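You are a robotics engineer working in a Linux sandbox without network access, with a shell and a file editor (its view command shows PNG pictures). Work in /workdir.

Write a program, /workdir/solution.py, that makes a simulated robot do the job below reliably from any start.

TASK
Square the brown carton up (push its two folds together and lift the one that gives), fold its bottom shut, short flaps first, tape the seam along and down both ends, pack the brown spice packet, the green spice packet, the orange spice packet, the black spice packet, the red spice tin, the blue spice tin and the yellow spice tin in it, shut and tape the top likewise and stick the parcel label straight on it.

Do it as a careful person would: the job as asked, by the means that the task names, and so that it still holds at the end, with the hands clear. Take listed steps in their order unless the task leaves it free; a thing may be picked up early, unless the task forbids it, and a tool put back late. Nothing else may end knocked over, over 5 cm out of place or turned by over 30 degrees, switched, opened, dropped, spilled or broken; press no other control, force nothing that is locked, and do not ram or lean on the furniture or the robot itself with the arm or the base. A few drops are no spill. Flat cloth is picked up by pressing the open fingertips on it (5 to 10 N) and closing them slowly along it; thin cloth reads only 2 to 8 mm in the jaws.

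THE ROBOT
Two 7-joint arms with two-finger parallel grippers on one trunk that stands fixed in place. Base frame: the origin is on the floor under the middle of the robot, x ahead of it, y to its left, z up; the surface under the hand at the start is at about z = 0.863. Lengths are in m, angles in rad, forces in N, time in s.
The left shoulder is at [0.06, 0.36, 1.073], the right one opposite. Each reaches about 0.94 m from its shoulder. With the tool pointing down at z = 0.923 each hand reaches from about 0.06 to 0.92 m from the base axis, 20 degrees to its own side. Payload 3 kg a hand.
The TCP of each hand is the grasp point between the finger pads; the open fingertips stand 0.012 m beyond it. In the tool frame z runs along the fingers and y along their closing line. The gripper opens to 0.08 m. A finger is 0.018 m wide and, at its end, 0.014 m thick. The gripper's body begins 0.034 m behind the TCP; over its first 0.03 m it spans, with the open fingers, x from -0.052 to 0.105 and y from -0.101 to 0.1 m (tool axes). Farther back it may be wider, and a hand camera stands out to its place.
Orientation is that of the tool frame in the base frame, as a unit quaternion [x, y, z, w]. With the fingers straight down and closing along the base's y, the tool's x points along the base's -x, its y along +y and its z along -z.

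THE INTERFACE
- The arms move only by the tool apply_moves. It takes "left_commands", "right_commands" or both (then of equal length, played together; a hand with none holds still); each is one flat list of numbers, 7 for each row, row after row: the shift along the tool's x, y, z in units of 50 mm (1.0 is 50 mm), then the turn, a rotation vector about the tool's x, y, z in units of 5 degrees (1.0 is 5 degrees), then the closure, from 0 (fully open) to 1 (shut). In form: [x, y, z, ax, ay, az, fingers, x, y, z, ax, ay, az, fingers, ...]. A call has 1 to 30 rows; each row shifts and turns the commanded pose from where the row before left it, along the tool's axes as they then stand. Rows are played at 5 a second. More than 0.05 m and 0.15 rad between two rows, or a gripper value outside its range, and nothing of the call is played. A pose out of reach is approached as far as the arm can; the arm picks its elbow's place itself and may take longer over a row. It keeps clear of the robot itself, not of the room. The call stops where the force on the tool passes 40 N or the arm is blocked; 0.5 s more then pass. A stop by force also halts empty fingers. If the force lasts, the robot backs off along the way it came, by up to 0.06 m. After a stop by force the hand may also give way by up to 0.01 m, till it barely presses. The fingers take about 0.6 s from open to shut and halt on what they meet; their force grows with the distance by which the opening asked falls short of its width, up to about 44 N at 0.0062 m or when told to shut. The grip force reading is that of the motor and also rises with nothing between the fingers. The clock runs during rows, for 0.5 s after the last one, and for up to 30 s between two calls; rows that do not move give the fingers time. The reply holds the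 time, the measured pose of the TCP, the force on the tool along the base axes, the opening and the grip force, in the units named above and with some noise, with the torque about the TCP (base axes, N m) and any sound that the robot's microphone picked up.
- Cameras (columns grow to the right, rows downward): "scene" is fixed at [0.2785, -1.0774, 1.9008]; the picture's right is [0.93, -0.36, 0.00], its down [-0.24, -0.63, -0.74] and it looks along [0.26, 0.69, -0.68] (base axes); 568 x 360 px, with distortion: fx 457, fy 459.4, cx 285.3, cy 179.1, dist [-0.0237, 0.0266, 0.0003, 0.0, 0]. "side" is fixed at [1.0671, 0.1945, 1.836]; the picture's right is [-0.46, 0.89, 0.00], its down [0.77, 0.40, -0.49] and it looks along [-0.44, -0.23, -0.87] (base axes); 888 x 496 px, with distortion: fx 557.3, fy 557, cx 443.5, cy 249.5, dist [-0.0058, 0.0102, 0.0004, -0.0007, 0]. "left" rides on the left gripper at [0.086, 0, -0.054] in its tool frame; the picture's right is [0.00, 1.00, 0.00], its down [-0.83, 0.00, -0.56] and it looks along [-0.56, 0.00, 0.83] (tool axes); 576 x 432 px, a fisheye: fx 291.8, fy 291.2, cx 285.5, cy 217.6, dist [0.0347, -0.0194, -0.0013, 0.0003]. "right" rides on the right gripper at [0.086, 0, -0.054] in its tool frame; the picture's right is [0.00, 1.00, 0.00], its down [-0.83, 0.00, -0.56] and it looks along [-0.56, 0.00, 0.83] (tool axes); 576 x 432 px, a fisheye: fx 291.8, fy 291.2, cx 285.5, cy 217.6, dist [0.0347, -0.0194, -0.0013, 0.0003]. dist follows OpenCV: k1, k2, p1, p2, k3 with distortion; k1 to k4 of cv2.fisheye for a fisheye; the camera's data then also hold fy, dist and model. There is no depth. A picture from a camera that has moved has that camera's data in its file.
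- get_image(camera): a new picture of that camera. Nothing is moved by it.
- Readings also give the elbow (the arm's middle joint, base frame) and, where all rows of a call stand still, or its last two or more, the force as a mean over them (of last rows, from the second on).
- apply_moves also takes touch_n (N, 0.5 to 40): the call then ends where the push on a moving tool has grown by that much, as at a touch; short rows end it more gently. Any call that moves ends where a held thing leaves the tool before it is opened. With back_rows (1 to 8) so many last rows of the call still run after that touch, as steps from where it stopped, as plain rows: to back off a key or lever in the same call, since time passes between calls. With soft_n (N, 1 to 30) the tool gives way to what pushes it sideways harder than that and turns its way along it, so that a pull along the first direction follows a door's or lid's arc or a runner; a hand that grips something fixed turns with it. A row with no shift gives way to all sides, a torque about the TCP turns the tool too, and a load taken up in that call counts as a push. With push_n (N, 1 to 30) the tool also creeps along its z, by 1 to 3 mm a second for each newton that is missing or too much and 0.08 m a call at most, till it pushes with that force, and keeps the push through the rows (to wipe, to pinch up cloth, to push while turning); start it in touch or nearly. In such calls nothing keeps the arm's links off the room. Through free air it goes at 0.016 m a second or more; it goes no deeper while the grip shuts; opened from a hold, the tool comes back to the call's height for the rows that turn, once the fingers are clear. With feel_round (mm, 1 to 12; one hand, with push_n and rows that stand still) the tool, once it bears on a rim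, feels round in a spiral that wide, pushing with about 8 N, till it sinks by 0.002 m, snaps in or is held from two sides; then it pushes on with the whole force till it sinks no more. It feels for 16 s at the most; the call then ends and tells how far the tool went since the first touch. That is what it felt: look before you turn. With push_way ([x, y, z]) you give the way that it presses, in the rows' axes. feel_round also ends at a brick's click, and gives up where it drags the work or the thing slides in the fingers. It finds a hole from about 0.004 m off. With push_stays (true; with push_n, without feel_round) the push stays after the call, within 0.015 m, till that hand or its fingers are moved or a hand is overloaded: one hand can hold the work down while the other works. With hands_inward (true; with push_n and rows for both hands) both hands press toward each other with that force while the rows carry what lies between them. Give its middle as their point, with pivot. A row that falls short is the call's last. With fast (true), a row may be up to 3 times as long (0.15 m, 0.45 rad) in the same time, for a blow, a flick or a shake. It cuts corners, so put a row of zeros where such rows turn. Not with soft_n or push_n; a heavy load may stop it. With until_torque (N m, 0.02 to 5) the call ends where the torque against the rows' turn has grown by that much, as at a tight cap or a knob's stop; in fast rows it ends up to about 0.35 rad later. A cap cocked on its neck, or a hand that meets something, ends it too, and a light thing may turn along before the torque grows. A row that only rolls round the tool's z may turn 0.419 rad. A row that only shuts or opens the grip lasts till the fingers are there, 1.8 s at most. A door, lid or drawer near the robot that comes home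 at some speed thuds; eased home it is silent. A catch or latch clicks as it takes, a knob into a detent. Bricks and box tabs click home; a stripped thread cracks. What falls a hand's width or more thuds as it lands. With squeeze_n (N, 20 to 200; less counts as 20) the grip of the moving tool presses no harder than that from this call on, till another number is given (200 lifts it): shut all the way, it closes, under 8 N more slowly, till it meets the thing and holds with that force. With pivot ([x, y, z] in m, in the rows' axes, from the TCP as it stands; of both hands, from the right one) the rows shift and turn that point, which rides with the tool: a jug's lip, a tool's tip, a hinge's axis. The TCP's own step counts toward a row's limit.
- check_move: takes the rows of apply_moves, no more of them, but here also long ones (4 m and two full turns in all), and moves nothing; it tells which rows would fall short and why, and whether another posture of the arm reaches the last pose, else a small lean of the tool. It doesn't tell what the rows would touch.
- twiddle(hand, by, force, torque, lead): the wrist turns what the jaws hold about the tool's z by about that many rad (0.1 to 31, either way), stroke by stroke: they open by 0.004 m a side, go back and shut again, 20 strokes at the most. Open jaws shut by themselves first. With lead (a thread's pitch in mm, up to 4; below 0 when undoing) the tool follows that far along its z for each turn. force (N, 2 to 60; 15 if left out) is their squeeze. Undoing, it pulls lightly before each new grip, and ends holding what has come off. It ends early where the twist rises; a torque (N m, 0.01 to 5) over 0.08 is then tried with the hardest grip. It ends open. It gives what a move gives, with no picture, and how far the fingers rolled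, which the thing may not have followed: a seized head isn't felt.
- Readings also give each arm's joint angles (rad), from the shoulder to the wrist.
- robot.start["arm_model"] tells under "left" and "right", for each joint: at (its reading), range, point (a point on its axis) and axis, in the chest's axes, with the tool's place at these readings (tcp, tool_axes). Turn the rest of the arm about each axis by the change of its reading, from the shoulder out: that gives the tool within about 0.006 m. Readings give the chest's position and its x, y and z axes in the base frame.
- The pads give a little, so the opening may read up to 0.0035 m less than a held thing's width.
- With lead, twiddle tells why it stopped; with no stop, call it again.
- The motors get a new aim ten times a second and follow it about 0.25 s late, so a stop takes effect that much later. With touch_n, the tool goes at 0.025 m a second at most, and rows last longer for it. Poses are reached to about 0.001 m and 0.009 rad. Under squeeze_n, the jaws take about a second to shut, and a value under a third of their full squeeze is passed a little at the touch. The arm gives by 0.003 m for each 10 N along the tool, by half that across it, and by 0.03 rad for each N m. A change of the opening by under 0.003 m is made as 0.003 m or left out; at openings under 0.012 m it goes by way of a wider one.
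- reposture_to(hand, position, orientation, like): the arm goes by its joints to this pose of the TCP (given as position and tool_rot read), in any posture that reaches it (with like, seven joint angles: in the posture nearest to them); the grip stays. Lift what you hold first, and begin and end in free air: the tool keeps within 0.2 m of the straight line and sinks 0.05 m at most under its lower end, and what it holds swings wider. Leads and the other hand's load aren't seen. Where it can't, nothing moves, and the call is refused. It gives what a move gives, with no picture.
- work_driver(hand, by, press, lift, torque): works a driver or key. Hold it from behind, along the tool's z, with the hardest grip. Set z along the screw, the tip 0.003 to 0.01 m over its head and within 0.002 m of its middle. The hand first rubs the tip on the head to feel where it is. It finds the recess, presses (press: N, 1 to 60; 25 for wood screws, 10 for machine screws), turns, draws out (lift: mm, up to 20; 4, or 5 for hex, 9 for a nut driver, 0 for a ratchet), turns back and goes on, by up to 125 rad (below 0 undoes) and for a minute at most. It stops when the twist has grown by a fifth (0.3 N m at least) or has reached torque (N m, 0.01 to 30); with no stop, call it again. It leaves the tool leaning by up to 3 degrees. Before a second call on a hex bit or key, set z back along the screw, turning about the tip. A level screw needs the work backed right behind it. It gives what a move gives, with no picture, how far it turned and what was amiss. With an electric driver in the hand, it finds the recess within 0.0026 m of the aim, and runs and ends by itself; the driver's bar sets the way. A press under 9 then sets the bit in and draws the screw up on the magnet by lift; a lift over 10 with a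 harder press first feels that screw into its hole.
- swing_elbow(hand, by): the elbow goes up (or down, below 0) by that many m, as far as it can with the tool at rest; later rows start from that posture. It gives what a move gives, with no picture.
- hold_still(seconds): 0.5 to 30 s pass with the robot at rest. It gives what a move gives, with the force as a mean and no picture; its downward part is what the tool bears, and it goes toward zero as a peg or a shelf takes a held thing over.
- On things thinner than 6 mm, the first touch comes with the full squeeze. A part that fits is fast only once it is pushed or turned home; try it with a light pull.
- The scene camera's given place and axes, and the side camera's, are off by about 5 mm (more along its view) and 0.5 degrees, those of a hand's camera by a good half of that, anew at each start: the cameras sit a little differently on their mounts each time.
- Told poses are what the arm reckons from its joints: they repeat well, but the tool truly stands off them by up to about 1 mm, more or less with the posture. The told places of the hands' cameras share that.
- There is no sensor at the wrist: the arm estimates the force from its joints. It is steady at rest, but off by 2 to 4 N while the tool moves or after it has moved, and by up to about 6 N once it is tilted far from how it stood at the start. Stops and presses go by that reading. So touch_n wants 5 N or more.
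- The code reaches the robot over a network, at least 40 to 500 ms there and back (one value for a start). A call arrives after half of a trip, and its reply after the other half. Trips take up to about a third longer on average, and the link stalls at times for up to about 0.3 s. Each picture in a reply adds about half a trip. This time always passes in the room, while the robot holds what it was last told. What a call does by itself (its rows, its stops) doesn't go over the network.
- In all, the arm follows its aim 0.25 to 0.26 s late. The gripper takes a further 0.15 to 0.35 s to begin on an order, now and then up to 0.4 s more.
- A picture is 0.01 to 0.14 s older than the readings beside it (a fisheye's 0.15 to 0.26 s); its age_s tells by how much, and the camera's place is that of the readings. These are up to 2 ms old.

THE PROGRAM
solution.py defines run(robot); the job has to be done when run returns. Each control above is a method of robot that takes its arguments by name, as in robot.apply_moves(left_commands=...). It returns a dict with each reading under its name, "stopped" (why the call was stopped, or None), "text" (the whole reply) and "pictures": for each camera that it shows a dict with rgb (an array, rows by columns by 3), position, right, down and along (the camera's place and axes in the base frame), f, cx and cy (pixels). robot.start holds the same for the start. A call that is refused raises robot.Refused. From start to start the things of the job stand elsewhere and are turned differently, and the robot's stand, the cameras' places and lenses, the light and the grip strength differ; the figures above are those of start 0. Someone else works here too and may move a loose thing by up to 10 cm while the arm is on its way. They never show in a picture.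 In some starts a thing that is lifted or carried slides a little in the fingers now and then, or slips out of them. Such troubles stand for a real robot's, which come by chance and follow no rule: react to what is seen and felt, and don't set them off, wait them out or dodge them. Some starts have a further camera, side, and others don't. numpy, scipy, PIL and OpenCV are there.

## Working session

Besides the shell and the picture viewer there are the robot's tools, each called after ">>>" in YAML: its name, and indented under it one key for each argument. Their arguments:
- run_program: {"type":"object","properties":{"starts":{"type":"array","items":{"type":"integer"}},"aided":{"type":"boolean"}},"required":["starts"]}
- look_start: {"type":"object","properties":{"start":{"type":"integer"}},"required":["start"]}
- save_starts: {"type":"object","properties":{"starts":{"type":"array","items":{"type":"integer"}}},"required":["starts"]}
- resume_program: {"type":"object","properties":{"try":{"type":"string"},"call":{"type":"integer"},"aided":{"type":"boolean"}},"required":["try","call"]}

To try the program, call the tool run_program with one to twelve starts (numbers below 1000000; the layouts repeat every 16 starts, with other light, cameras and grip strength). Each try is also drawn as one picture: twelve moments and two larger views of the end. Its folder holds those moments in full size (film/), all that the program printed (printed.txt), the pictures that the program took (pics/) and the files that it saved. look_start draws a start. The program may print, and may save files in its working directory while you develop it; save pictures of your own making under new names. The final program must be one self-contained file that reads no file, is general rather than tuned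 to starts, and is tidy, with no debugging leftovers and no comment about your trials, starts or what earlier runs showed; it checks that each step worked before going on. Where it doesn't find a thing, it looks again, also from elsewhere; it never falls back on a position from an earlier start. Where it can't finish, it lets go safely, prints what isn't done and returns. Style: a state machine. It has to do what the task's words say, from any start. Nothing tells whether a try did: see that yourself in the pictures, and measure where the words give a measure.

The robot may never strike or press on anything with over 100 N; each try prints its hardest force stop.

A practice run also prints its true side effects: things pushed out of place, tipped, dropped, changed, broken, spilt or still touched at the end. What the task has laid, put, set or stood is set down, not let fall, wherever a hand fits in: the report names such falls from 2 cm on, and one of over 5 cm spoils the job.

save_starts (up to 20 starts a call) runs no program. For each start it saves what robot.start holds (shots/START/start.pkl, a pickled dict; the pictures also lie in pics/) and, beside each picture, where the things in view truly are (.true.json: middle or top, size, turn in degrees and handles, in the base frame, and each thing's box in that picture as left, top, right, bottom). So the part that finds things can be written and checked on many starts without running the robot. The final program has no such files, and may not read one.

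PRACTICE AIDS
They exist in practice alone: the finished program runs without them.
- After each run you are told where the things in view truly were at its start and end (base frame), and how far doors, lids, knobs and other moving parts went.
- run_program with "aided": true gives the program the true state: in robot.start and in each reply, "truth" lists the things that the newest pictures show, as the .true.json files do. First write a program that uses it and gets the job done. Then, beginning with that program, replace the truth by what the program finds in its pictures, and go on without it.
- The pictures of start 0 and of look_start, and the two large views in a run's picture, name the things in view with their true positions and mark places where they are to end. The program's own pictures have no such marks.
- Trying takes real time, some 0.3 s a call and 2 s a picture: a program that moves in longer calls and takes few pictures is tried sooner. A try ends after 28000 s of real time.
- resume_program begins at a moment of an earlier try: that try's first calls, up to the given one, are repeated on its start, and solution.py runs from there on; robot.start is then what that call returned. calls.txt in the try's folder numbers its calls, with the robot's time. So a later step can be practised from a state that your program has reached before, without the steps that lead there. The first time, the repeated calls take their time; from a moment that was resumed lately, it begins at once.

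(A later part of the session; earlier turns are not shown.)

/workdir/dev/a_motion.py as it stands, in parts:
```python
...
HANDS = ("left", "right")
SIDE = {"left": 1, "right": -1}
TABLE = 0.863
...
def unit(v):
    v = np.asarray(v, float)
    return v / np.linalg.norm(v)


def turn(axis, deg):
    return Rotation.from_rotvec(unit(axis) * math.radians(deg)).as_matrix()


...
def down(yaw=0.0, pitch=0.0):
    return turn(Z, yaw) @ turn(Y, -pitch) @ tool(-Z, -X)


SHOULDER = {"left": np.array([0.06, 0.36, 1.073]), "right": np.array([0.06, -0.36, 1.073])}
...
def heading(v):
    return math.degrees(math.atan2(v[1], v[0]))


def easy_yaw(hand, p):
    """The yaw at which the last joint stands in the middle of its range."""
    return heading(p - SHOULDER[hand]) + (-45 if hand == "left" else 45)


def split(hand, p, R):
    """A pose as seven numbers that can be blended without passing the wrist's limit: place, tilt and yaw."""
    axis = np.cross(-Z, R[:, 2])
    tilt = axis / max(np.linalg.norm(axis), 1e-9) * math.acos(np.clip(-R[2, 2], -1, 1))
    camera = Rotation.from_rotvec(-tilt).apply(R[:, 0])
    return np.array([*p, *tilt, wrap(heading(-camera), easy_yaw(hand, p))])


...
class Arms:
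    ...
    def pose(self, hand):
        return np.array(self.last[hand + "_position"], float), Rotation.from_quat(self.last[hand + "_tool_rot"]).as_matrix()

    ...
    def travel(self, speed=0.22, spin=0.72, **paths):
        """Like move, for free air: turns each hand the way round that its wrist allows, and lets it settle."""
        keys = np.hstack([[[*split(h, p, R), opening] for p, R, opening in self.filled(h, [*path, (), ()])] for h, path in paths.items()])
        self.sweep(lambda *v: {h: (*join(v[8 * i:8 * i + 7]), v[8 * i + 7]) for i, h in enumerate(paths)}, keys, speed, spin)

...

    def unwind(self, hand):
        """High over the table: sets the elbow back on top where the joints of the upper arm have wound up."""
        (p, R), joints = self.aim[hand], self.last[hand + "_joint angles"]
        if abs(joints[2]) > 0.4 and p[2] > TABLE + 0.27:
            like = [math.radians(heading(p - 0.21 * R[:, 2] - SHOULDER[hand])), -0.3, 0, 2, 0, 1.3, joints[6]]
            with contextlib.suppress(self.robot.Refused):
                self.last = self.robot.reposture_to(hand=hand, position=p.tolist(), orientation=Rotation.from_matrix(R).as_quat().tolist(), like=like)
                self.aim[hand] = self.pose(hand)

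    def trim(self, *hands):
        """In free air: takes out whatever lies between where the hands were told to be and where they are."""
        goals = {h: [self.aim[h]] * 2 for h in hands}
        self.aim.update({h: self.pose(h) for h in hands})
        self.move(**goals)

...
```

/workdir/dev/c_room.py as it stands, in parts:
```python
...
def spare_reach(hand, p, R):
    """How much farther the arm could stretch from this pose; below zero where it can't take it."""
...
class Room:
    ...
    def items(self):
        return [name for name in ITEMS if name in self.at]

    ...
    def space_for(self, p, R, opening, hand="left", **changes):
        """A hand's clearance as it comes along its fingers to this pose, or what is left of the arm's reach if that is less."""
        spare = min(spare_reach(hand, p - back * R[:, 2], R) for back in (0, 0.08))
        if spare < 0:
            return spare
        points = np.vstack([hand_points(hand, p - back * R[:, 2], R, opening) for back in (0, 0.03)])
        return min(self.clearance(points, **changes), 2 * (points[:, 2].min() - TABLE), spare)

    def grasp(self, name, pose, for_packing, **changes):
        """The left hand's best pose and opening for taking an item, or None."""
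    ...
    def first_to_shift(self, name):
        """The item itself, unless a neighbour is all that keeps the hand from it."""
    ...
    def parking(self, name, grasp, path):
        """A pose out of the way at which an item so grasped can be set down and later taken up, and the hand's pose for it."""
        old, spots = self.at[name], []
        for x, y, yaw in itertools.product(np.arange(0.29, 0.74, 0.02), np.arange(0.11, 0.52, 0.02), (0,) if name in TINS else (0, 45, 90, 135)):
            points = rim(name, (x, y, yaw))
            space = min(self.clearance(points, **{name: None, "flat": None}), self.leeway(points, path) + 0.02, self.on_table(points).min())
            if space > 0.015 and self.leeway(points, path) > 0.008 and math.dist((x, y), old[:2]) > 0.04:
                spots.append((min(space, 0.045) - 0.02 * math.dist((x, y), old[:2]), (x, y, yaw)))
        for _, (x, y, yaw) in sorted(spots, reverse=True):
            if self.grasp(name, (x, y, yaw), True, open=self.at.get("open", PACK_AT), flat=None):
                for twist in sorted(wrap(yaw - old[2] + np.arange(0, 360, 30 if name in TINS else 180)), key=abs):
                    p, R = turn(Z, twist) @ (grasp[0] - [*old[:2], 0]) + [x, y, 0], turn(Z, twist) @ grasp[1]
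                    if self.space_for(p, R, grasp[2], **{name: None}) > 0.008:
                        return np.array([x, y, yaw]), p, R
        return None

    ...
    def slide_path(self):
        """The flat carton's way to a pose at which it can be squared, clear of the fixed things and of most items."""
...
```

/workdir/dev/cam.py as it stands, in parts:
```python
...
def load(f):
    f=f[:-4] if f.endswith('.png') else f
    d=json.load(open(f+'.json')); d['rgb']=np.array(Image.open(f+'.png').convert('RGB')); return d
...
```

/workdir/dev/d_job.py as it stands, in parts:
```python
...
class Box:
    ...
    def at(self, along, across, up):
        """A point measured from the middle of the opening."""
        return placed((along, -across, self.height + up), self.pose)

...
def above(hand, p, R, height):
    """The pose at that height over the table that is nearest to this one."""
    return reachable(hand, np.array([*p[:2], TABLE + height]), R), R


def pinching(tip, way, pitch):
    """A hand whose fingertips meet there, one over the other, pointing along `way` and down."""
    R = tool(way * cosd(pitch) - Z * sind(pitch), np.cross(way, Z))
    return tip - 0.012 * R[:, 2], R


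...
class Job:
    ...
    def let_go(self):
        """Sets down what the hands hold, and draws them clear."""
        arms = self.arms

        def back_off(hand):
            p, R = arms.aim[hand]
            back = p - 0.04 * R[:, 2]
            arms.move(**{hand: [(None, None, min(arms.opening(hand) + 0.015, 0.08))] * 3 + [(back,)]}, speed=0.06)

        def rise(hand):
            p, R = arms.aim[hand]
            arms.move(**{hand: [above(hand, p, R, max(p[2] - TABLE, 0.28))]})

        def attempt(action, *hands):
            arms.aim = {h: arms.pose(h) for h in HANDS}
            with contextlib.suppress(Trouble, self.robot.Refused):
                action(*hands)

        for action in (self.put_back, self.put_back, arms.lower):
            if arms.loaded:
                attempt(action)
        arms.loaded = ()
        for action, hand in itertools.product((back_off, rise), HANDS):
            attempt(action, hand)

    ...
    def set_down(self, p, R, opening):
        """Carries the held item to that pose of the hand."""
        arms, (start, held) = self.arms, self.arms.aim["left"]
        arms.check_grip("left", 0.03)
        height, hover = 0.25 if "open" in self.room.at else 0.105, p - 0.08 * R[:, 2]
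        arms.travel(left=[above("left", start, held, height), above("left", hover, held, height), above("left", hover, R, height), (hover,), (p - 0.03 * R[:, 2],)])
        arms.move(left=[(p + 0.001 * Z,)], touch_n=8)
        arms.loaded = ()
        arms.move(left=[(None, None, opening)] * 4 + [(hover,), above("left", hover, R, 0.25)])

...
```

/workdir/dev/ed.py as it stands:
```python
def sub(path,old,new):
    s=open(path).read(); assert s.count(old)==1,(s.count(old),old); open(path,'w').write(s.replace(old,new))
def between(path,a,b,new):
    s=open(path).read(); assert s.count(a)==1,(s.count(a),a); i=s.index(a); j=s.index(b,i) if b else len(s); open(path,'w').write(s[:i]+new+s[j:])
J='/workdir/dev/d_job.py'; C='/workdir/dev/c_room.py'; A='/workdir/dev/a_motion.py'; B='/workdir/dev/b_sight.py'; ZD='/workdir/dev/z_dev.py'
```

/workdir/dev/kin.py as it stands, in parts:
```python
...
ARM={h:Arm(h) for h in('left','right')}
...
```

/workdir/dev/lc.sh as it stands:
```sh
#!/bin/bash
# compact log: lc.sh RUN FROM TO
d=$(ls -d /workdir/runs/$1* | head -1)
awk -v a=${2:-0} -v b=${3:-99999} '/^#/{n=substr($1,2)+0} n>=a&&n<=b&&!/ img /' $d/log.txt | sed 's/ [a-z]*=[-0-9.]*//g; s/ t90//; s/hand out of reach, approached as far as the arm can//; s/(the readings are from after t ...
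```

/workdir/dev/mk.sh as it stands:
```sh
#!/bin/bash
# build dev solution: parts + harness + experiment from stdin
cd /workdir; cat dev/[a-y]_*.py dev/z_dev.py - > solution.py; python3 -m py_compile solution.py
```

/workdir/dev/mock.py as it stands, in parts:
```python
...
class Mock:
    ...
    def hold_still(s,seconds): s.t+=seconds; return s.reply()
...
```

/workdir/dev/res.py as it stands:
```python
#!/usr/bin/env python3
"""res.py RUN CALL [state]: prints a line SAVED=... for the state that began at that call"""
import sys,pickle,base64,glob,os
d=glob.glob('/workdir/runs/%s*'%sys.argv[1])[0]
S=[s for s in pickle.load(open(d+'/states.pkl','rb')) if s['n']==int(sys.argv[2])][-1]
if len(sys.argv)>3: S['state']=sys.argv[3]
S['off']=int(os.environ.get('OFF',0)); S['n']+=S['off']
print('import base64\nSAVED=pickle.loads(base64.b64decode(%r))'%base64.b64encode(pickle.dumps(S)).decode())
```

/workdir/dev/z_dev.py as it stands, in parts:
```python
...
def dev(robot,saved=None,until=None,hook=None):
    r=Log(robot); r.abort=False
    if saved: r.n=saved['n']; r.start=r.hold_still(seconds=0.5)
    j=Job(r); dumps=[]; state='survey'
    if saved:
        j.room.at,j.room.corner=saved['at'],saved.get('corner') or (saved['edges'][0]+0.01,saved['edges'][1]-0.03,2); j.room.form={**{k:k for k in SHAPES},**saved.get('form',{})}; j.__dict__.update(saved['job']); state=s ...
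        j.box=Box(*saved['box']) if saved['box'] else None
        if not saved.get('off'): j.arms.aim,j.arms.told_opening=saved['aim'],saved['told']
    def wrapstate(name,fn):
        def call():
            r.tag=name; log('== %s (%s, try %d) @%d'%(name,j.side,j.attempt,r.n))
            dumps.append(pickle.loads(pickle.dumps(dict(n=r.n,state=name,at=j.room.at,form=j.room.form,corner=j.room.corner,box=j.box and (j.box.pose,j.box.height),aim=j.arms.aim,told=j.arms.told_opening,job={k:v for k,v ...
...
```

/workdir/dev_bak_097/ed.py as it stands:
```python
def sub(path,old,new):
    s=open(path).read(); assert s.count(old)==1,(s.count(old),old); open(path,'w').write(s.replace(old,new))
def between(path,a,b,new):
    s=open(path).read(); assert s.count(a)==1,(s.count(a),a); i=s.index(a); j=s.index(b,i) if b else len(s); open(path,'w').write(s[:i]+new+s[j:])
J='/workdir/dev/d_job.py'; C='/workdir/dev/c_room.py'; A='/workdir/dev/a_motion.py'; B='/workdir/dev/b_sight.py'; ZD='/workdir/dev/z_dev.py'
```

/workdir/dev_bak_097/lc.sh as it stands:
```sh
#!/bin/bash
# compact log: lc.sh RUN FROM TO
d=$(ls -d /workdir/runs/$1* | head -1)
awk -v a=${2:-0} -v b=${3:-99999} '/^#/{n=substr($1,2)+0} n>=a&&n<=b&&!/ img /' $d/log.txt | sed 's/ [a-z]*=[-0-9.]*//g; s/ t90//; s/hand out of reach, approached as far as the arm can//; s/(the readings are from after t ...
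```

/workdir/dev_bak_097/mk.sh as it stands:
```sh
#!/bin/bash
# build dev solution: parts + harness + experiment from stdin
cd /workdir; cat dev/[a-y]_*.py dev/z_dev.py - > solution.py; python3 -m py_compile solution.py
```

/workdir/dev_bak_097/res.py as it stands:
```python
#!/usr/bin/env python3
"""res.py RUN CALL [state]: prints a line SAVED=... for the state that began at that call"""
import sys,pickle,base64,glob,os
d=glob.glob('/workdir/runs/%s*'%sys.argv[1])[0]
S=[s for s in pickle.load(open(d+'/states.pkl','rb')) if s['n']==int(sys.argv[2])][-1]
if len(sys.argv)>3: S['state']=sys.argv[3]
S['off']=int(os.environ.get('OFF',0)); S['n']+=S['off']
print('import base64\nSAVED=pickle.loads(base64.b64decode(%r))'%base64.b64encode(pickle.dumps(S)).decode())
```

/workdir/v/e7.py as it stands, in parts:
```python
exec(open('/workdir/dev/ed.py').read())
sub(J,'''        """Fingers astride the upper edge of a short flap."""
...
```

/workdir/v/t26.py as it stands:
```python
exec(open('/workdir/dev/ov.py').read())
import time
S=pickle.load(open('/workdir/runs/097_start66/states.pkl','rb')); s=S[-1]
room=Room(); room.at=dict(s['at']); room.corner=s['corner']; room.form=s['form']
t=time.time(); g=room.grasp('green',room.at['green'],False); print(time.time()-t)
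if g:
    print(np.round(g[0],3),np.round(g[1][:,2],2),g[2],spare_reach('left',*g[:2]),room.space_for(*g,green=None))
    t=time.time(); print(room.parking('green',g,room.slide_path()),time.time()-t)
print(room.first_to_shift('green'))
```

```bash
cd /workdir && cat >> v/t26.py <<'EOF'
print({k:np.round(v,3) for k,v in room.at.items()})
del room.at['brown']
print(room.first_to_shift('green'))
g=room.grasp('green',room.at['green'],False)
if g:
    print(np.round(g[0],3),np.round(g[1][:,2],2),g[2],spare_reach('left',*g[:2]),room.space_for(*g,green=None))
    t=time.time(); print(room.parking('green',g,room.slide_path()),time.time()-t)
EOF
python3 v/t26.py;  (dev/res.py 097_start66 16; echo "def run(robot): dev(robot,SAVED,until='slide',hook=lambda j,r:setattr(j,'attempt',1))") | dev/mk.sh
```

```text
0.15815496444702148
brown
{'gun': array([ 0.553, -0.446,  9.322]), 'leaflet': array([ 0.842, -0.132, -2.028]), 'flat': array([  0.69 ,  -0.107, -89.017]), 'feeder': array([ 0.747, -0.59 ,  0.448]), 'green': array([  0.993,   0.185, 153.109]), 'yellow': array([ 0.667,  0.278, 14.469]), 'black': array([ 0.632,  0.358, 25.786]), 'red': array([0.586, 0.225, 1.634]), 'brown': array([ 0.728,  0.163, 98.064]), 'blue': array([ 0.445,  0.21 , -4.21 ]), 'orange': array([ 0.819,  0.233, -5.741])}
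green
[0.968 0.198 0.894] [ 0.75 -0.19 -0.63] 0.062 0.006275384139285856 0.006275384139285856
(array([ 0.51,  0.31, 90.  ]), array([0.51 , 0.338, 0.894]), array([[-6.44024048e-17, -9.84807753e-01,  1.73648178e-01],
       [-6.42787610e-01, -1.33022222e-01, -7.54406507e-01],
       [ 7.66044443e-01, -1.11618897e-01, -6.33022222e-01]])) 1.1011159420013428
```

>>> resume_program:
  try: "097_start66"
  call: 16

```text
start 66: the program ran to its end; ended at 228 s after 94 calls; force stops 0; side effects: none; picture: runs/100_start66/film.png
truly, at the start (base frame, m): brown carton middle [0.689, -0.019, 0.865], turned -90.0 degrees; spice packet middle [0.726, 0.163, 0.882], turned -81.0 degrees; brown carton inside top [0.644, -0.019, 0.951], turned -90.0 degrees; spice packet middle [0.905, 0.152, 0.882], turned -33.0 degrees; spice packet middle [0.818, 0.232, 0.882], turned -5.0 degrees; spice packet middle [0.631, 0.358, 0.882], turned -154.0 degrees; spice tin middle [0.589, 0.224, 0.882], turned 125.0 degrees; spice tin middle [0.443, 0.212, 0.882], turned -155.0 degrees; spice tin middle [0.667, 0.278, 0.882], turned -15.0 degrees; parcel label middle [0.746, -0.591, 0.938], turned -89.0 degrees; brown carton back bottom flap middle [0.596, -0.19, 0.875], turned to 0.0 degrees (shut 90.0, open 0.0); brown carton back wall middle [0.69, -0.189, 0.875], turned to 178.0 degrees (shut 90.0, open 0.0); brown carton front bottom flap middle [0.595, -0.02, 0.865], turned to 0.0 degrees (shut 90.0, open 0.0); brown carton left bottom flap middle [0.598, 0.015, 0.872], turned to 0.0 degrees (shut 90.0, open 0.0); brown carton back top flap middle [0.784, -0.188, 0.875], turned to 0.0 degrees (shut 90.0, open 0.0); red tape gun middle [0.644, -0.414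, 0.892], turned 9.0 degrees
truly, at the end (base frame, m): brown carton middle [0.689, -0.019, 0.865], turned -90.0 degrees; spice packet middle [0.51, 0.303, 0.882], turned -47.0 degrees; brown carton inside top [0.644, -0.019, 0.951], turned -90.0 degrees; spice packet middle [0.587, 0.301, 0.885], turned 102.0 degrees; spice packet middle [0.818, 0.232, 0.882], turned -5.0 degrees; spice packet middle [0.631, 0.358, 0.882], turned -154.0 degrees; spice tin middle [0.589, 0.224, 0.882], turned 124.0 degrees; spice tin middle [0.443, 0.212, 0.882], turned -155.0 degrees; spice tin middle [0.667, 0.278, 0.882], turned -15.0 degrees; parcel label middle [0.746, -0.591, 0.938], turned -89.0 degrees; brown carton left bottom flap middle [0.598, 0.015, 0.872], turned to 0.0 degrees (shut 90.0, open 0.0); brown carton front bottom flap middle [0.595, -0.02, 0.865], turned to 0.0 degrees (shut 90.0, open 0.0); brown carton left wall middle [0.688, 0.016, 0.872], turned to 2.0 degrees (shut 90.0, open 0.0); brown carton left top flap middle [0.778, 0.017, 0.872], turned to 0.0 degrees (shut 90.0, open 0.0)
truly, parts that move: brown carton back bottom flap turns from 90 (shut) to 0 (open) degrees: 0 at the start, 0 to 0 on the way, 0 at the end; brown carton back wall turns from 90 (shut) to 0 (open) degrees: 178 at the start, 178 to 178 on the way, 178 at the end; brown carton front bottom flap turns from 90 (shut) to 0 (open) degrees: 0 at the start, 0 to 0 on the way, 0 at the end; brown carton left bottom flap turns from 90 (shut) to 0 (open) degrees: 0 at the start, 0 to 0 on the way, 0 at the end; brown carton back top flap turns from 90 (shut) to 0 (open) degrees: 0 at the start, 0 to 0 on the way, 0 at the end; brown carton left wall turns from 90 (shut) to 0 (open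) degrees: 2 at the start, 2 to 2 on the way, 2 at the end; brown carton left top flap turns from 90 (shut) to 0 (open) degrees: 0 at the start, 0 to 0 on the way, 0 at the end; brown carton front top flap turns from 90 (shut) to 0 (open) degrees: 0 at the start, 0 to 0 on the way, 0 at the end
clear: a pose was out of reach
clear: a pose was out of reach
clear: a pose was out of reach
clear: a pose was out of reach
clear: a pose was out of reach
clear: a pose was out of reach
clear: a pose was out of reach
clear: a pose was out of reach
Not done: the step 'clear' (bottom, 0 items packed) and all that follows it.
```

```bash
cd /workdir && W=150 dev/lc.sh 100_start66 0 150
```

```text
#17 hold_still t38 L(0.842,0.168,1.142) F(0.6,0.4,0.2) o0.0779 R(0.535,-0.338,1.262) F(-0.3,0.4,-0.5) o0.0799 
== clear (bottom, try 1) @17
#18 t44 L(0.466,0.241,1.253) F(0.8,1.1,-0.1) o0.0779 
#20 t47 L(0.707,0.200,1.239) F(1.0,-0.1,0.2) o0.0779 
.. found 
#22 t56 L(0.728,0.164,0.969) F(-0.2,1.2,0.7) o0.0611 
.. brown moved (-0,0,-0) score 0.60
#24 t58 L(0.727,0.162,0.928) F(0.0,0.1,0.2) o0.0611 
#25 t60 L(0.727,0.163,0.888) F(-0.6,1.2,-0.2) o0.0611 
#26 t62 L(0.727,0.163,0.889) F(-0.4,1.3,-0.2) o0.0432 
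#27 t64 L(0.727,0.163,0.968) F(0.0,0.8,0.0) o0.0432 
#28 t70 L(0.510,0.310,0.918) F(1.4,-0.3,-1.6) o0.0432 
#29 t72 L(0.510,0.310,0.890) F(1.3,0.4,-1.1) o0.0432 
#30 t75 L(0.509,0.310,1.113) F(-0.9,0.6,-0.1) o0.0620 
== clear (bottom, try 0) @30
#31 t78 L(0.509,0.310,1.162) F(0.6,0.3,-1.1) o0.0620 
#32 t85 L(0.904,0.213,0.991) F(0.3,-0.9,1.9) o0.0620 
#33 t86 L(0.908,0.212,0.945) F(-0.4,0.0,1.8) o0.0620 
.. green moved (1,-0,-1) score 0.77
#35 t88 L(0.938,0.207,0.918) F(-0.8,-0.2,2.6) o0.0620 
#36 L(0.968,0.198,0.893) F(-2.3,-1.2,2.7) o0.0620 
.. green moved (-0,-0,-1) score 0.85
#38 t93 L(0.968,0.198,0.893) F(-2.3,-1.1,2.4) o0.0462 
#39 t95 L(0.908,0.215,0.943) F(-1.2,-1.1,-0.7) o0.0462 
#40 t101 L(0.391,0.394,0.966) F(0.9,-2.1,0.9) o0.0462 left : row 15 (row 15: the arm would meet the robot's body; short by 0.015 m and 0.0 rad)
#41 t104 L(0.389,0.394,0.967) F(0.0,-0.7,0.0) o0.0462 left : row 5 (row 5: the arm would meet the robot's body; short by 0.0 m and 0.07 rad)
#42 t105 L(0.389,0.394,0.966) F(0.1,-0.5,0.1) o0.0462 
!! clear: a pose was out of reach
#44 t111 L(0.948,0.207,0.912) F(0.0,-1.0,1.7) o0.0459 
#45 t113 L(0.966,0.204,0.893) F(0.5,-0.4,1.7) o0.0455 STOP:stopped in row 2 (left hand): the force on the tool changed by as much as was asked; the co
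#46 t117 L(0.908,0.214,1.112) F(-0.6,-0.3,2.0) o0.0624 
#47 t119 L(0.878,0.221,1.138) F(-0.1,-0.7,1.4) o0.0775 
#48 t121 R(0.534,-0.332,1.302) F(-1.4,-1.0,-0.3) o0.0799 
#49 t122 L(0.878,0.222,1.143) F(-0.2,-1.1,1.8) o0.0775 
#50 t123 R(0.534,-0.332,1.302) F(-1.4,-0.8,-0.2) o0.0799 
== clear (bottom, try 1) @50
#51 t130 L(0.466,0.238,1.251) F(2.0,1.2,-1.3) o0.0775 
#53 reposture_to t135 L(0.466,0.239,1.252) F(1.2,1.6,0.2) o0.0775 J(0.25,-0.22,0.00,1.80,0.07,1.84,0.26) 
#54 t138 L(0.707,0.200,1.239) F(-0.8,1.4,-0.4) o0.0775 
.. found brown(0.511,0.312,135.169) green(0.993,0.192,154.386) 
#56 t148 L(0.896,0.219,1.069) F(-1.2,-0.8,2.3) o0.0634 
#57 t151 L(0.908,0.216,0.946) F(0.3,0.0,3.0) o0.0634 
.. green moved (-1,-0,-1) score 0.78
#59 t152 L(0.937,0.212,0.919) F(-1.0,-1.6,2.6) o0.0634 
#60 t155 L(0.967,0.205,0.894) F(-1.4,-0.9,3.7) o0.0634 
#61 t157 L(0.967,0.205,0.893) F(-0.6,-1.6,3.5) o0.0465 
#62 t159 L(0.906,0.220,0.943) F(-0.1,-1.1,2.0) o0.0465 
#63 t168 L(0.442,0.363,0.963) F(1.5,-1.4,0.7) o0.0462 left : row 30 (row 30: joint 5, 6 at its end (1 is at the shoulder); short by 0.002 m and 0.105 
#64 t169 L(0.442,0.362,0.962) F(0.6,0.3,0.4) o0.0462 left : row 1 (row 1: joint 5, 6 at its end (1 is at the shoulder); short by 0.002 m and 0.105 rad
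!! clear: a pose was out of reach
#66 t171 L(0.462,0.354,0.965) F(-0.1,-0.7,1.8) o0.0462 left : row 3 (row 3: joint 5, 6 at its end (1 is at the shoulder); short by 0.022 m and 0.017 r
#67 t172 L(0.479,0.323,0.923) F(-0.6,1.5,8.2) o0.0432 
#68 t174 L(0.537,0.307,0.963) F(0.1,1.5,0.4) o0.0432 left : row 5 (row 5: joint 5, 6 at its end (1 is at the shoulder); short by 0.021 m and 0.017 rad
#69 t176 L(0.557,0.265,0.924) F(0.8,1.7,22.7) o0.0432 
#70 t177 L(0.557,0.265,0.925) F(1.1,1.3,5.8) o0.0432 STOP:stopped in row 1 (left hand): the force on the tool changed by as much as was asked; the com
#71 t180 L(0.546,0.281,0.958) F(1.6,0.0,0.7) o0.0581 
#72 t182 R(0.533,-0.326,1.340) F(-0.4,-0.6,-0.9) o0.0799 
#73 t183 L(0.545,0.281,0.976) F(-0.9,-0.1,0.3) o0.0581 left : row 1 (row 1: joint 5, 6 at its end (1 is at the shoulder); short by 0.009 m and 0.0 rad
#74 t184 R(0.533,-0.326,1.341) F(0.2,0.2,-0.5) o0.0799 
== clear (bottom, try 2) @74
#75 t185 L(0.543,0.279,0.977) F(-0.4,-0.7,0.7) o0.0581 left : row 2 (row 2: joint 5, 6 at its end (1 is at the shoulder); short by 0.02 m and 0.122 ra
!! clear: a pose was out of reach
#77 t188 L(0.540,0.283,0.984) F(1.0,-0.5,1.2) o0.0733 left : row 5 (row 5: joint 5, 6 at its end (1 is at the shoulder); short by 0.011 m and 0.017 ra
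#78 t190 R(0.531,-0.320,1.381) F(-0.8,-0.2,-2.0) o0.0799 
#79 t191 L(0.538,0.283,0.992) F(0.3,-1.2,1.1) o0.0733 left : row 1 (row 1: joint 5, 6 at its end (1 is at the shoulder); short by 0.019 m and 0.017 ra
#80 t192 R(0.531,-0.320,1.381) F(-0.7,0.1,-1.1) o0.0799 
== clear (bottom, try 3) @80
#81 t193 L(0.537,0.281,0.993) F(0.5,-1.3,1.5) o0.0733 left : row 2 (row 2: joint 5, 6 at its end (1 is at the shoulder); short by 0.019 m and 0.122 ra
!! clear: a pose was out of reach
#83 t195 L(0.533,0.285,0.999) F(0.3,-0.4,0.6) o0.0799 left : row 5 (row 5: joint 5, 6 at its end (1 is at the shoulder); short by 0.012 m and 0.017 ra
#84 t197 R(0.530,-0.313,1.421) F(0.4,-1.0,-2.8) o0.0799 
#85 t198 L(0.532,0.284,1.007) F(-0.3,-0.6,0.3) o0.0799 left : row 1 (row 1: joint 5, 6 at its end (1 is at the shoulder); short by 0.021 m and 0.017 r
#86 t199 R(0.530,-0.314,1.420) F(-0.5,-2.1,-1.0) o0.0799 
== clear (bottom, try 4) @86
#87 t200 L(0.531,0.283,1.008) F(0.3,0.2,0.7) o0.0799 left : row 2 (row 2: joint 5, 6 at its end (1 is at the shoulder); short by 0.018 m and 0.122 rad
!! clear: a pose was out of reach
#89 t202 L(0.527,0.286,1.015) F(1.5,-0.6,1.2) o0.0799 left : row 5 (row 5: joint 5, 6 at its end (1 is at the shoulder); short by 0.012 m and 0.017 ra
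#90 t204 R(0.529,-0.307,1.460) F(0.1,-1.0,-1.9) o0.0799 
#91 t205 L(0.525,0.286,1.021) F(0.6,-0.5,2.4) o0.0799 left : row 1 (row 1: joint 5, 6 at its end (1 is at the shoulder); short by 0.019 m and 0.017 ra
#92 t206 R(0.529,-0.307,1.459) F(-2.5,-0.2,-0.6) o0.0799 
== clear (bottom, try 5) @92
#93 t207 L(0.525,0.285,1.022) F(1.2,-0.3,2.4) o0.0799 left : row 2 (row 2: joint 5, 6 at its end (1 is at the shoulder); short by 0.017 m and 0.122 ra
!! clear: a pose was out of reach
#95 t209 L(0.521,0.288,1.029) F(0.9,-0.4,2.0) o0.0799 left : row 5 (row 5: joint 5, 6 at its end (1 is at the shoulder); short by 0.012 m and 0.017 ra
#96 t211 R(0.529,-0.304,1.477) F(-0.5,-0.7,-0.9) o0.0799 right : row 6 (row 6: the arm is stretched; short by 0.012 m and 0.0 rad)
#97 t212 L(0.521,0.288,1.032) F(1.6,-1.1,2.4) o0.0799 left : row 1 (row 1: joint 5, 6 at its end (1 is at the shoulder); short by 0.025 m and 0.0 rad)
#98 t213 R(0.498,-0.308,1.478) F(1.4,-2.0,-0.3) o0.0799 
== clear (bottom, try 6) @98
#99 t214 L(0.519,0.287,1.033) F(1.0,-1.2,1.5) o0.0799 left : row 2 (row 2: joint 5, 6 at its end (1 is at the shoulder); short by 0.017 m and 0.122 ra
!! clear: a pose was out of reach
#101 t216 L(0.514,0.289,1.040) F(0.8,-1.7,0.6) o0.0799 left : row 5 (row 5: joint 5, 6 at its end (1 is at the shoulder); short by 0.012 m and 0.017 r
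#102 t218 R(0.497,-0.304,1.496) F(-1.7,-0.4,-1.6) o0.0799 right : row 6 (row 6: the arm is stretched; short by 0.011 m and 0.0 rad)
#103 t219 L(0.514,0.290,1.046) F(0.5,-2.4,1.6) o0.0799 left : row 1 (row 1: joint 5, 6 at its end (1 is at the shoulder); short by 0.019 m and 0.017 r
#104 t220 R(0.468,-0.308,1.496) F(0.7,-1.3,-0.8) o0.0799 
== clear (bottom, try 7) @104
#105 t222 L(0.513,0.288,1.047) F(0.0,-2.1,1.5) o0.0799 left : row 2 (row 2: joint 5, 6 at its end (1 is at the shoulder); short by 0.016 m and 0.122 r
!! clear: a pose was out of reach
#107 t223 L(0.511,0.289,1.049) F(0.2,-2.0,1.0) o0.0799 left : row 4 (row 4: joint 5, 6 at its end (1 is at the shoulder); short by 0.007 m and 0.0 rad
#108 t225 R(0.466,-0.305,1.513) F(0.1,-1.7,-1.2) o0.0799 right : row 5 (row 5: the arm is stretched; short by 0.004 m and 0.0 rad)
#109 t226 L(0.511,0.289,1.051) F(-0.3,-1.9,0.9) o0.0799 left : row 1 (row 1: joint 5, 6 at its end (1 is at the shoulder); short by 0.021 m and 0.0 ra
#110 t228 R(0.426,-0.311,1.512) F(-0.6,-0.5,0.6) o0.0799 
== end @110
```

```bash
cd /workdir && python3 - <<'EOF'
import json,numpy as np
exec(open('dev/kin.py').read())
print(np.round(ARM['left'].rg,2).tolist()); print(np.round(ARM['right'].rg,2).tolist())
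for l in open('runs/100_start66/readings.txt'):
    r=json.loads(l)
    if r['n'] in (36,39,40,41,42,44,62,63,64,66,67,68,69,71,73,75,91,107): print(r['n'],np.round(r['left_position'],2),r['left_joint angles'],np.round(r['left_elbow'],2))
EOF
```

```text
[[-2.86, 2.86], [-1.73, 1.73], [-2.86, 2.86], [0.1, 3.04], [-2.86, 2.86], [-0.58, 3.12], [-3.65, 2.08]]
[[-2.86, 2.86], [-1.73, 1.73], [-2.86, 2.86], [0.1, 3.04], [-2.86, 2.86], [-0.58, 3.12], [-3.65, 2.08]]
36 [0.97 0.2  0.89] [0.028, 1.415, 0.37, 0.625, -0.372, 0.258, -3.318] [0.38 0.32 1.05]
39 [0.91 0.22 0.94] [-0.066, 0.956, 0.265, 1.337, -0.463, -0.003, -3.101] [0.36 0.36 1.19]
40 [0.39 0.39 0.97] [-2.552, 0.845, 1.763, 2.934, -2.47, 0.049, -1.988] [-0.08  0.55  1.3 ]
41 [0.39 0.39 0.97] [-2.644, 0.733, 1.979, 2.936, -2.494, 0.047, -1.155] [-0.07  0.52  1.33]
42 [0.39 0.39 0.97] [-2.644, 0.733, 1.979, 2.934, -2.496, 0.047, -1.157] [-0.07  0.52  1.33]
44 [0.95 0.21 0.91] [-0.328, 1.447, 1.028, 0.885, -1.484, 0.391, -2.82] [0.39 0.4  1.07]
62 [0.91 0.22 0.94] [-0.052, 0.946, 0.225, 1.344, -0.539, -0.012, -2.991] [0.36 0.36 1.19]
63 [0.44 0.36 0.96] [-1.644, 0.36, 1.396, 2.351, -2.862, -0.569, 0.997] [0.13 0.49 1.36]
64 [0.44 0.36 0.96] [-1.618, 0.354, 1.367, 2.347, -2.847, -0.576, 1.026] [0.14 0.49 1.36]
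66 [0.46 0.35 0.97] [-1.496, 0.353, 1.285, 2.292, -2.841, -0.576, 1.061] [0.15 0.48 1.36]
67 [0.48 0.32 0.92] [-1.157, 0.38, 0.986, 2.292, -2.724, -0.459, 0.963] [0.19 0.48 1.35]
68 [0.54 0.31 0.96] [-0.939, 0.408, 0.904, 2.051, -2.866, -0.576, 1.229] [0.21 0.46 1.34]
69 [0.56 0.27 0.92] [-0.578, 0.45, 0.588, 2.004, -2.716, -0.511, 1.148] [0.25 0.43 1.33]
71 [0.55 0.28 0.96] [-0.616, 0.342, 0.565, 2.053, -2.62, -0.579, 1.054] [0.22 0.42 1.35]
73 [0.55 0.28 0.98] [-0.862, 0.379, 0.888, 2.026, -2.854, -0.574, 1.29] [0.22 0.44 1.35]
75 [0.54 0.28 0.98] [-0.866, 0.365, 0.89, 2.039, -2.84, -0.567, 1.297] [0.21 0.44 1.35]
91 [0.53 0.29 1.02] [-1.262, 0.284, 1.281, 2.112, -2.852, -0.572, 1.37] [0.17 0.44 1.37]
107 [0.51 0.29 1.05] [-1.653, 0.243, 1.662, 2.168, -2.826, -0.576, 1.414] [0.14 0.44 1.38]
```

```bash
cd /workdir && cat > /tmp/e4.py <<'EOF'
exec(open('/workdir/dev/ed.py').read())
between(A,'    def unwind(self, hand):','    def trim(','''    def reposture(self, hand, p, R):
        """Goes to that pose by the joints, into the usual posture with the elbow on top."""
        roll = np.clip(math.radians(easy_yaw(hand, p) - split(hand, p, R)[6]) - 0.785, -3.6, 2)
        like = [math.radians(heading(p - 0.21 * R[:, 2] - SHOULDER[hand])), -0.3, 0, 2, 0, 1.3, roll]
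        with contextlib.suppress(self.robot.Refused):
            self.last = self.robot.reposture_to(hand=hand, position=p.tolist(), orientation=Rotation.from_matrix(R).as_quat().tolist(), like=like)
            self.aim[hand] = self.pose(hand)

    def unwind(self, hand):
        """High over the table: sets the elbow back on top where the joints of the upper arm have wound up."""
        if abs(self.last[hand + "_joint angles"][2]) > 0.4 and self.aim[hand][0][2] > TABLE + 0.27:
            self.reposture(hand, *self.aim[hand])

    def at_joint_end(self, hand):
        return abs(np.transpose(self.robot.start["arm_model"][hand]["range"]) - self.last[hand + "_joint angles"]).min() < 0.06

''')
EOF
python3 - <<'EOF'
exec(open('/workdir/dev/a_motion.py').read())
import json,glob
o=[]
for l in open('/workdir/runs/097_start70/readings.txt'):
    r=json.loads(l)
    for h in HANDS:
        p=np.array(r[h+'_position']); R=Rotation.from_quat(r[h+'_tool_rot']).as_matrix(); J=r[h+'_joint angles']
        if abs(J[2])<0.15 and p[2]>1.13: o.append((h,round(math.radians(easy_yaw(h,p)-split(h,p,R)[6]),1),round(J[6],1)))
print(sorted(set(o)))
EOF
```

```text
[('left', -1.1, 0.2), ('left', -1.0, 0.3), ('left', 0.5, -1.4), ('left', 0.8, -1.5), ('left', 2.4, -3.2), ('right', -1.0, -1.9), ('right', -1.0, -1.8), ('right', -0.9, -1.6), ('right', -0.5, -1.4), ('right', -0.3, -1.1), ('right', -0.3, -1.0), ('right', -0.2, -1.4), ('right', -0.2, -1.0), ('right', 0.4, -0.4), ('right', 0.5, -0.4), ('right', 0.7, -0.1), ('right', 1.0, 0.2), ('right', 2.3, -0.1), ('right', 2.7, 0.6), ('right', 2.7, 0.7), ('right', 2.7, 0.8), ('right', 2.7, 1.6), ('right', 2.8, 0.6), ('right', 2.8, 0.8), ('right', 3.0, 1.2)]
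```

```bash
cd /workdir && python3 /tmp/e4.py && cat > /tmp/e5.py <<'EOF'
exec(open('/workdir/dev/ed.py').read())
sub(A,'''        roll = np.clip(math.radians(easy_yaw(hand, p) - split(hand, p, R)[6]) - 0.785, -3.6, 2)
        like = [math.radians(heading(p - 0.21 * R[:, 2] - SHOULDER[hand])), -0.3, 0, 2, 0, 1.3, roll]
''','''        swing, roll = SIDE[hand] * np.radians([-heading(p - 0.21 * R[:, 2] - SHOULDER[hand]), split(hand, p, R)[6] - easy_yaw(hand, p)])
        like = [swing, -0.3, 0, 2, 0, 1.3, roll - 0.785]
''')
sub(A,"like=like)","like=np.round(like, 3).tolist())")
sub(J,'''        def attempt(action, *hands):
''','''        def untangle(hand):
            p = arms.aim[hand][0]
            if arms.at_joint_end(hand):
                arms.reposture(hand, *above(hand, p, down(easy_yaw(hand, p)), 0.35))

        def attempt(action, *hands):
''')
sub(J,"itertools.product((back_off, rise), HANDS)","itertools.product((back_off, rise, untangle), HANDS)")
sub(J,'''        height, hover = 0.25 if "open" in self.room.at else 0.105, p - 0.08 * R[:, 2]
        arms.travel(left=[above("left", start, held, height), above("left", hover, held, height), above("left", hover, R, height), (hover,), (p - 0.03 * R[:, 2],)])
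''','''        height, hover = 0.25 if "open" in self.room.at else np.interp(R[2, 2], [-0.9, -0.6], [0.105, 0.13]), p - 0.08 * R[:, 2]
        way = [(start, held), (hover, eased(held)), (hover, eased(R)), (hover, R)]
        arms.travel(left=[*(above("left", *pose, height) for pose in way), (hover,), (p - 0.03 * R[:, 2],)])
''')
sub(J,'''def pinching(tip, way, pitch):''','''def eased(R):
    """These axes with 25 degrees of lean at most: a hand in line with its forearm would spin the wrist as it travels."""
    lean = math.degrees(math.acos(min(-R[2, 2], 1)))
    return turn(np.cross(R[:, 2], -Z), lean - 25) @ R if lean > 25 else R


def pinching(tip, way, pitch):''')
sub(C,'''                    if self.space_for(p, R, grasp[2], **{name: None}) > 0.008:
''','''                    outward = R[:, 2] @ unit((p - SHOULDER["left"]) * [1, 1, 0])
                    if outward < 0.55 and self.space_for(p, R, grasp[2], **{name: None}) > 0.008:
''')
sub(ZD,"    if saved: r.n=saved['n']; r.start=r.hold_still(seconds=0.5)\n","    if saved: r.n=saved['n']; r.start=r.hold_still(seconds=0.5); r.start['arm_model']={h:dict(range=[[-2.86,2.86],[-1.73,1.73],[-2.86,2.86],[0.1,3.04],[-2.86,2.86],[-0.58,3.12],[-3.65,2.08]]) for h in HANDS}\n")
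EOF
python3 /tmp/e5.py; python3 v/t26.py | tail -5; python3 - <<'EOF'
import pickle
s=pickle.load(open('/workdir/shots/12/start.pkl','rb')); print(type(s['arm_model']['left']['range']), s['arm_model']['left']['range'], type(s['left_joint angles']))
EOF
(dev/res.py 097_start66 16; echo "def run(robot): dev(robot,SAVED,until='slide',hook=lambda j,r:setattr(j,'attempt',1))") | dev/mk.sh
```

```text
green
[0.968 0.198 0.894] [ 0.75 -0.19 -0.63] 0.062 0.006275384139285856 0.006275384139285856
(array([ 0.51,  0.31, 90.  ]), array([0.51 , 0.338, 0.894]), array([[-6.44024048e-17, -9.84807753e-01,  1.73648178e-01],
       [-6.42787610e-01, -1.33022222e-01, -7.54406507e-01],
       [ 7.66044443e-01, -1.11618897e-01, -6.33022222e-01]])) 1.2001488208770752
<class 'list'> [[-2.86234, 2.86234], [-1.72788, 1.72788], [-2.86234, 2.86234], [0.10472, 3.03687], [-2.86234, 2.86234], [-0.57596, 3.12414], [-3.64774, 2.07694]] <class 'list'>
```

>>> resume_program:
  try: "097_start66"
  call: 16

```text
start 66: the program ran to its end; ended at 259 s after 99 calls; force stops 0; side effects: none; picture: runs/101_start66/film.png
truly, at the start (base frame, m): brown carton middle [0.689, -0.019, 0.865], turned -90.0 degrees; spice packet middle [0.726, 0.163, 0.882], turned -81.0 degrees; brown carton inside top [0.644, -0.019, 0.951], turned -90.0 degrees; spice packet middle [0.905, 0.152, 0.882], turned -33.0 degrees; spice packet middle [0.818, 0.232, 0.882], turned -5.0 degrees; spice packet middle [0.631, 0.358, 0.882], turned -154.0 degrees; spice tin middle [0.589, 0.224, 0.882], turned 125.0 degrees; spice tin middle [0.443, 0.212, 0.882], turned -155.0 degrees; spice tin middle [0.667, 0.278, 0.882], turned -15.0 degrees; parcel label middle [0.746, -0.591, 0.938],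 turned -89.0 degrees; brown carton back bottom flap middle [0.596, -0.19, 0.875], turned to 0.0 degrees (shut 90.0, open 0.0); brown carton back wall middle [0.69, -0.189, 0.875], turned to 178.0 degrees (shut 90.0, open 0.0); brown carton front bottom flap middle [0.595, -0.02, 0.865], turned to 0.0 degrees (shut 90.0, open 0.0); brown carton left bottom flap middle [0.598, 0.015, 0.872], turned to 0.0 degrees (shut 90.0, open 0.0); brown carton back top flap middle [0.784, -0.188, 0.875], turned to 0.0 degrees (shut 90.0, open 0.0); red tape gun middle [0.644, -0.414, 0.892], turned 9.0 degrees
truly, at the end (base frame, m): brown carton middle [0.689, -0.019, 0.865], turned -90.0 degrees; spice packet middle [0.509, 0.31, 0.882], turned -45.0 degrees; brown carton inside top [0.644, -0.019, 0.951], turned -90.0 degrees; spice packet middle [1.005, 0.188, 0.882], turned -24.0 degrees; spice packet middle [0.818, 0.232, 0.882], turned -5.0 degrees; spice packet middle [0.631, 0.358, 0.882], turned -154.0 degrees; spice tin middle [0.589, 0.224, 0.882], turned 125.0 degrees; spice tin middle [0.443, 0.212, 0.882], turned -155.0 degrees; spice tin middle [0.667, 0.278, 0.882], turned -15.0 degrees; parcel label middle [0.746, -0.591, 0.938], turned -89.0 degrees; brown carton left wall middle [0.688, 0.016, 0.872], turned to 2.0 degrees (shut 90.0, open 0.0)
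truly, parts that move: brown carton back bottom flap turns from 90 (shut) to 0 (open) degrees: 0 at the start, 0 to 0 on the way, 0 at the end; brown carton back wall turns from 90 (shut) to 0 (open) degrees: 178 at the start, 178 to 178 on the way, 178 at the end; brown carton front bottom flap turns from 90 (shut) to 0 (open) degrees: 0 at the start, 0 to 0 on the way, 0 at the end; brown carton left bottom flap turns from 90 (shut) to 0 (open) degrees: 0 at the start, 0 to 0 on the way, 0 at the end; brown carton back top flap turns from 90 (shut) to 0 (open) degrees: 0 at the start, 0 to 0 on the way, 0 at the end; brown carton left top flap turns from 90 (shut) to 0 (open) degrees: 0 at the start, 0 to 0 on the way, 0 at the end; brown carton front top flap turns from 90 (shut) to 0 (open) degrees: 0 at the start, 0 to 0 on the way, 0 at the end; brown carton left wall turns from 90 (shut) to 0 (open) degrees: 2 at the start, 2 to 2 on the way, 2 at the end
clear: a pose was out of reach
clear: there is no room to shift: green
clear: there is no room to shift: green
clear: there is no room to shift: green
clear: there is no room to shift: green
clear: there is no room to shift: green
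clear: there is no room to shift: green
clear: there is no room to shift: green
Not done: the step 'clear' (bottom, 0 items packed) and all that follows it.
```

```bash
cd /workdir && W=150 dev/lc.sh 101_start66 30 80
```

```text
#30 t75 L(0.508,0.309,1.113) F(-0.9,0.3,-0.3) o0.0620 
== clear (bottom, try 0) @30
#31 t78 L(0.508,0.309,1.163) F(0.9,-0.4,-1.1) o0.0620 
#32 t85 L(0.903,0.214,0.992) F(-0.1,-0.5,1.2) o0.0620 
#33 t87 L(0.908,0.214,0.945) F(-0.2,-0.1,2.0) o0.0620 
.. green moved (1,-0,-1) score 0.80
#35 t88 L(0.938,0.206,0.919) F(-1.2,-0.2,2.9) o0.0620 
#36 t91 L(0.968,0.197,0.894) F(-2.5,-0.8,2.1) o0.0620 
.. green moved (-0,-0,-0) score 0.85
#38 t93 L(0.968,0.198,0.894) F(-1.7,-1.3,2.2) o0.0462 
#39 t95 L(0.908,0.214,0.944) F(-1.1,-0.8,0.2) o0.0462 
#40 t100 L(0.397,0.391,0.991) F(-0.7,0.0,0.0) o0.0462 left : row 16 (row 16: the arm would meet the robot's body; short by 0.022 m and 0.017 rad)
#41 t107 L(0.417,0.395,0.970) F(-0.6,1.7,-1.5) o0.0442 
#42 t109 L(0.421,0.403,0.912) F(2.0,-0.1,2.7) o0.0432 
!! clear: a pose was out of reach
#44 t116 L(0.871,0.221,0.989) F(-1.8,0.3,0.1) o0.0432 
#45 t121 L(0.946,0.205,0.911) F(0.0,-0.3,1.3) o0.0432 
#46 t122 L(0.969,0.199,0.897) F(-2.2,-1.5,8.1) o0.0432 
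#47 t127 L(0.909,0.215,1.111) F(-0.4,-1.1,2.3) o0.0620 
#48 t129 L(0.879,0.223,1.137) F(0.4,-0.8,2.2) o0.0772 
#49 t132 R(0.534,-0.331,1.302) F(-0.4,-1.5,-1.7) o0.0799 
#50 t132 L(0.879,0.223,1.143) F(0.1,-0.5,1.7) o0.0772 
#51 t133 R(0.534,-0.332,1.302) F(-0.5,-1.5,-1.7) o0.0799 
== clear (bottom, try 1) @51
#52 t140 L(0.465,0.238,1.252) F(0.4,0.9,-0.6) o0.0772 
#54 reposture_to t145 L(0.466,0.240,1.253) F(-1.7,2.0,-0.3) o0.0772 J(0.39,-0.22,-0.13,1.80,0.05,1.84,0.28) 
#55 t148 L(0.708,0.200,1.239) F(-0.3,2.5,-0.3) o0.0772 
.. found brown(0.510,0.311,135.099) green(1.005,0.188,157.079) 
!! clear: there is no room to shift: green
#58 t155 L(0.706,0.200,1.278) F(-0.4,0.1,0.0) o0.0772 
#59 t157 R(0.533,-0.325,1.341) F(1.3,0.0,-1.0) o0.0799 
#60 t158 L(0.706,0.200,1.278) F(-0.4,-0.2,0.3) o0.0772 
#61 t159 R(0.533,-0.326,1.341) F(1.2,-0.1,-0.8) o0.0799 
== clear (bottom, try 2) @61
#62 t161 L(0.466,0.240,1.253) F(-0.1,0.9,-1.2) o0.0772 
#64 t164 L(0.707,0.200,1.239) F(0.4,0.5,-0.3) o0.0772 
.. found brown(0.510,0.311,135.268) green(1.006,0.188,156.848) 
!! clear: there is no room to shift: green
#67 t171 L(0.705,0.200,1.279) F(0.6,2.3,-0.9) o0.0772 
#68 t173 R(0.531,-0.320,1.381) F(0.2,-0.5,-0.5) o0.0799 
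#69 t174 L(0.706,0.200,1.279) F(0.3,2.4,-1.0) o0.0772 
#70 t175 R(0.531,-0.320,1.380) F(0.2,-0.3,-0.7) o0.0799 
== clear (bottom, try 3) @70
#71 t178 L(0.466,0.239,1.253) F(0.9,1.5,-0.3) o0.0772 
#73 t181 L(0.708,0.199,1.239) F(1.0,-0.1,-1.1) o0.0772 
.. found brown(0.510,0.311,135.777) green(1.006,0.187,157.420) 
!! clear: there is no room to shift: green
#76 t188 L(0.706,0.199,1.279) F(1.0,0.3,-0.2) o0.0772 
#77 t190 R(0.530,-0.313,1.420) F(-1.0,-0.7,-1.7) o0.0799 
#78 t191 L(0.706,0.199,1.279) F(1.4,0.1,-0.1) o0.0772 
#79 t192 R(0.531,-0.313,1.420) F(-0.8,0.1,-1.7) o0.0799 
== clear (bottom, try 4) @79
#80 t194 L(0.466,0.240,1.252) F(0.3,0.3,-1.0) o0.0772 
```

```bash
cd /workdir && cat > /tmp/e6.py <<'EOF'
exec(open('/workdir/dev/ed.py').read())
sub(J,"way = [(start, held), (hover, eased(held)), (hover, eased(R)), (hover, R)]","way = [(start, held), (0.3 * start + 0.7 * hover, eased(held)), (hover, eased(R)), (hover, R)]")
EOF
python3 /tmp/e6.py; (dev/res.py 097_start66 16; echo "def run(robot): dev(robot,SAVED,until='slide',hook=lambda j,r:setattr(j,'attempt',1))") | dev/mk.sh
```

```text
(no output)
```

>>> resume_program:
  try: "097_start66"
  call: 16

```text
start 66: the program ran to its end; ended at 117 s after 28 calls; force stops 0; side effects: none; picture: runs/102_start66/film.png
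truly, at the start (base frame, m): brown carton middle [0.689, -0.019, 0.865], turned -90.0 degrees; spice packet middle [0.726, 0.163, 0.882], turned -81.0 degrees; brown carton inside top [0.644, -0.019, 0.951], turned -90.0 degrees; spice packet middle [0.905, 0.152, 0.882], turned -33.0 degrees; spice packet middle [0.818, 0.232, 0.882], turned -5.0 degrees; spice packet middle [0.631, 0.358, 0.882], turned -154.0 degrees; spice tin middle [0.589, 0.224, 0.882], turned 125.0 degrees; spice tin middle [0.443, 0.212, 0.882], turned -155.0 degrees; spice tin middle [0.667, 0.278, 0.882], turned -15.0 degrees; parcel label middle [0.746, -0.591, 0.938], turned -89.0 degrees; brown carton back bottom flap middle [0.596, -0.19, 0.875], turned to 0.0 degrees (shut 90.0, open 0.0); brown carton back wall middle [0.69, -0.189, 0.875], turned to 178.0 degrees (shut 90.0, open 0.0); brown carton front bottom flap middle [0.595, -0.02, 0.865], turned to 0.0 degrees (shut 90.0, open 0.0); brown carton left bottom flap middle [0.598, 0.015, 0.872], turned to 0.0 degrees (shut 90.0, open 0.0); brown carton back top flap middle [0.784, -0.188, 0.875], turned to 0.0 degrees (shut 90.0, open 0.0); red tape gun middle [0.644, -0.414, 0.892], turned 9.0 degrees
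truly, at the end (base frame, m): brown carton middle [0.689, -0.019, 0.865], turned -90.0 degrees; spice packet middle [0.509, 0.311, 0.882], turned -45.0 degrees; brown carton inside top [0.644, -0.019, 0.951], turned -90.0 degrees; spice packet middle [0.39, 0.311, 0.882], turned -89.0 degrees; spice packet middle [0.818, 0.232, 0.882], turned -5.0 degrees; spice packet middle [0.631, 0.358, 0.882], turned -154.0 degrees; spice tin middle [0.589, 0.224, 0.882], turned 125.0 degrees; spice tin middle [0.443, 0.212, 0.882], turned -155.0 degrees; spice tin middle [0.667, 0.278, 0.882], turned -15.0 degrees; parcel label middle [0.746, -0.591, 0.938], turned -89.0 degrees; red tape gun middle [0.644, -0.414, 0.892], turned 9.0 degrees; brown carton back bottom flap middle [0.596, -0.19, 0.875], turned to 0.0 degrees (shut 90.0, open 0.0); brown carton back wall middle [0.69, -0.189, 0.875], turned to 178.0 degrees (shut 90.0, open 0.0)
truly, parts that move: brown carton back bottom flap turns from 90 (shut) to 0 (open) degrees: 0 at the start, 0 to 0 on the way, 0 at the end; brown carton back wall turns from 90 (shut) to 0 (open) degrees: 178 at the start, 178 to 178 on the way, 178 at the end; brown carton front bottom flap turns from 90 (shut) to 0 (open) degrees: 0 at the start, 0 to 0 on the way, 0 at the end; brown carton left bottom flap turns from 90 (shut) to 0 (open) degrees: 0 at the start, 0 to 0 on the way, 0 at the end; brown carton back top flap turns from 90 (shut) to 0 (open) degrees: 0 at the start, 0 to 0 on the way, 0 at the end; brown carton left top flap turns from 90 (shut) to 0 (open) degrees: 0 at the start, 0 to 0 on the way, 0 at the end; brown carton front top flap turns from 90 (shut) to 0 (open) degrees: 0 at the start, 0 to 0 on the way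, 0 at the end; brown carton left wall turns from 90 (shut) to 0 (open) degrees: 2 at the start, 2 to 2 on the way, 2 at the end
```

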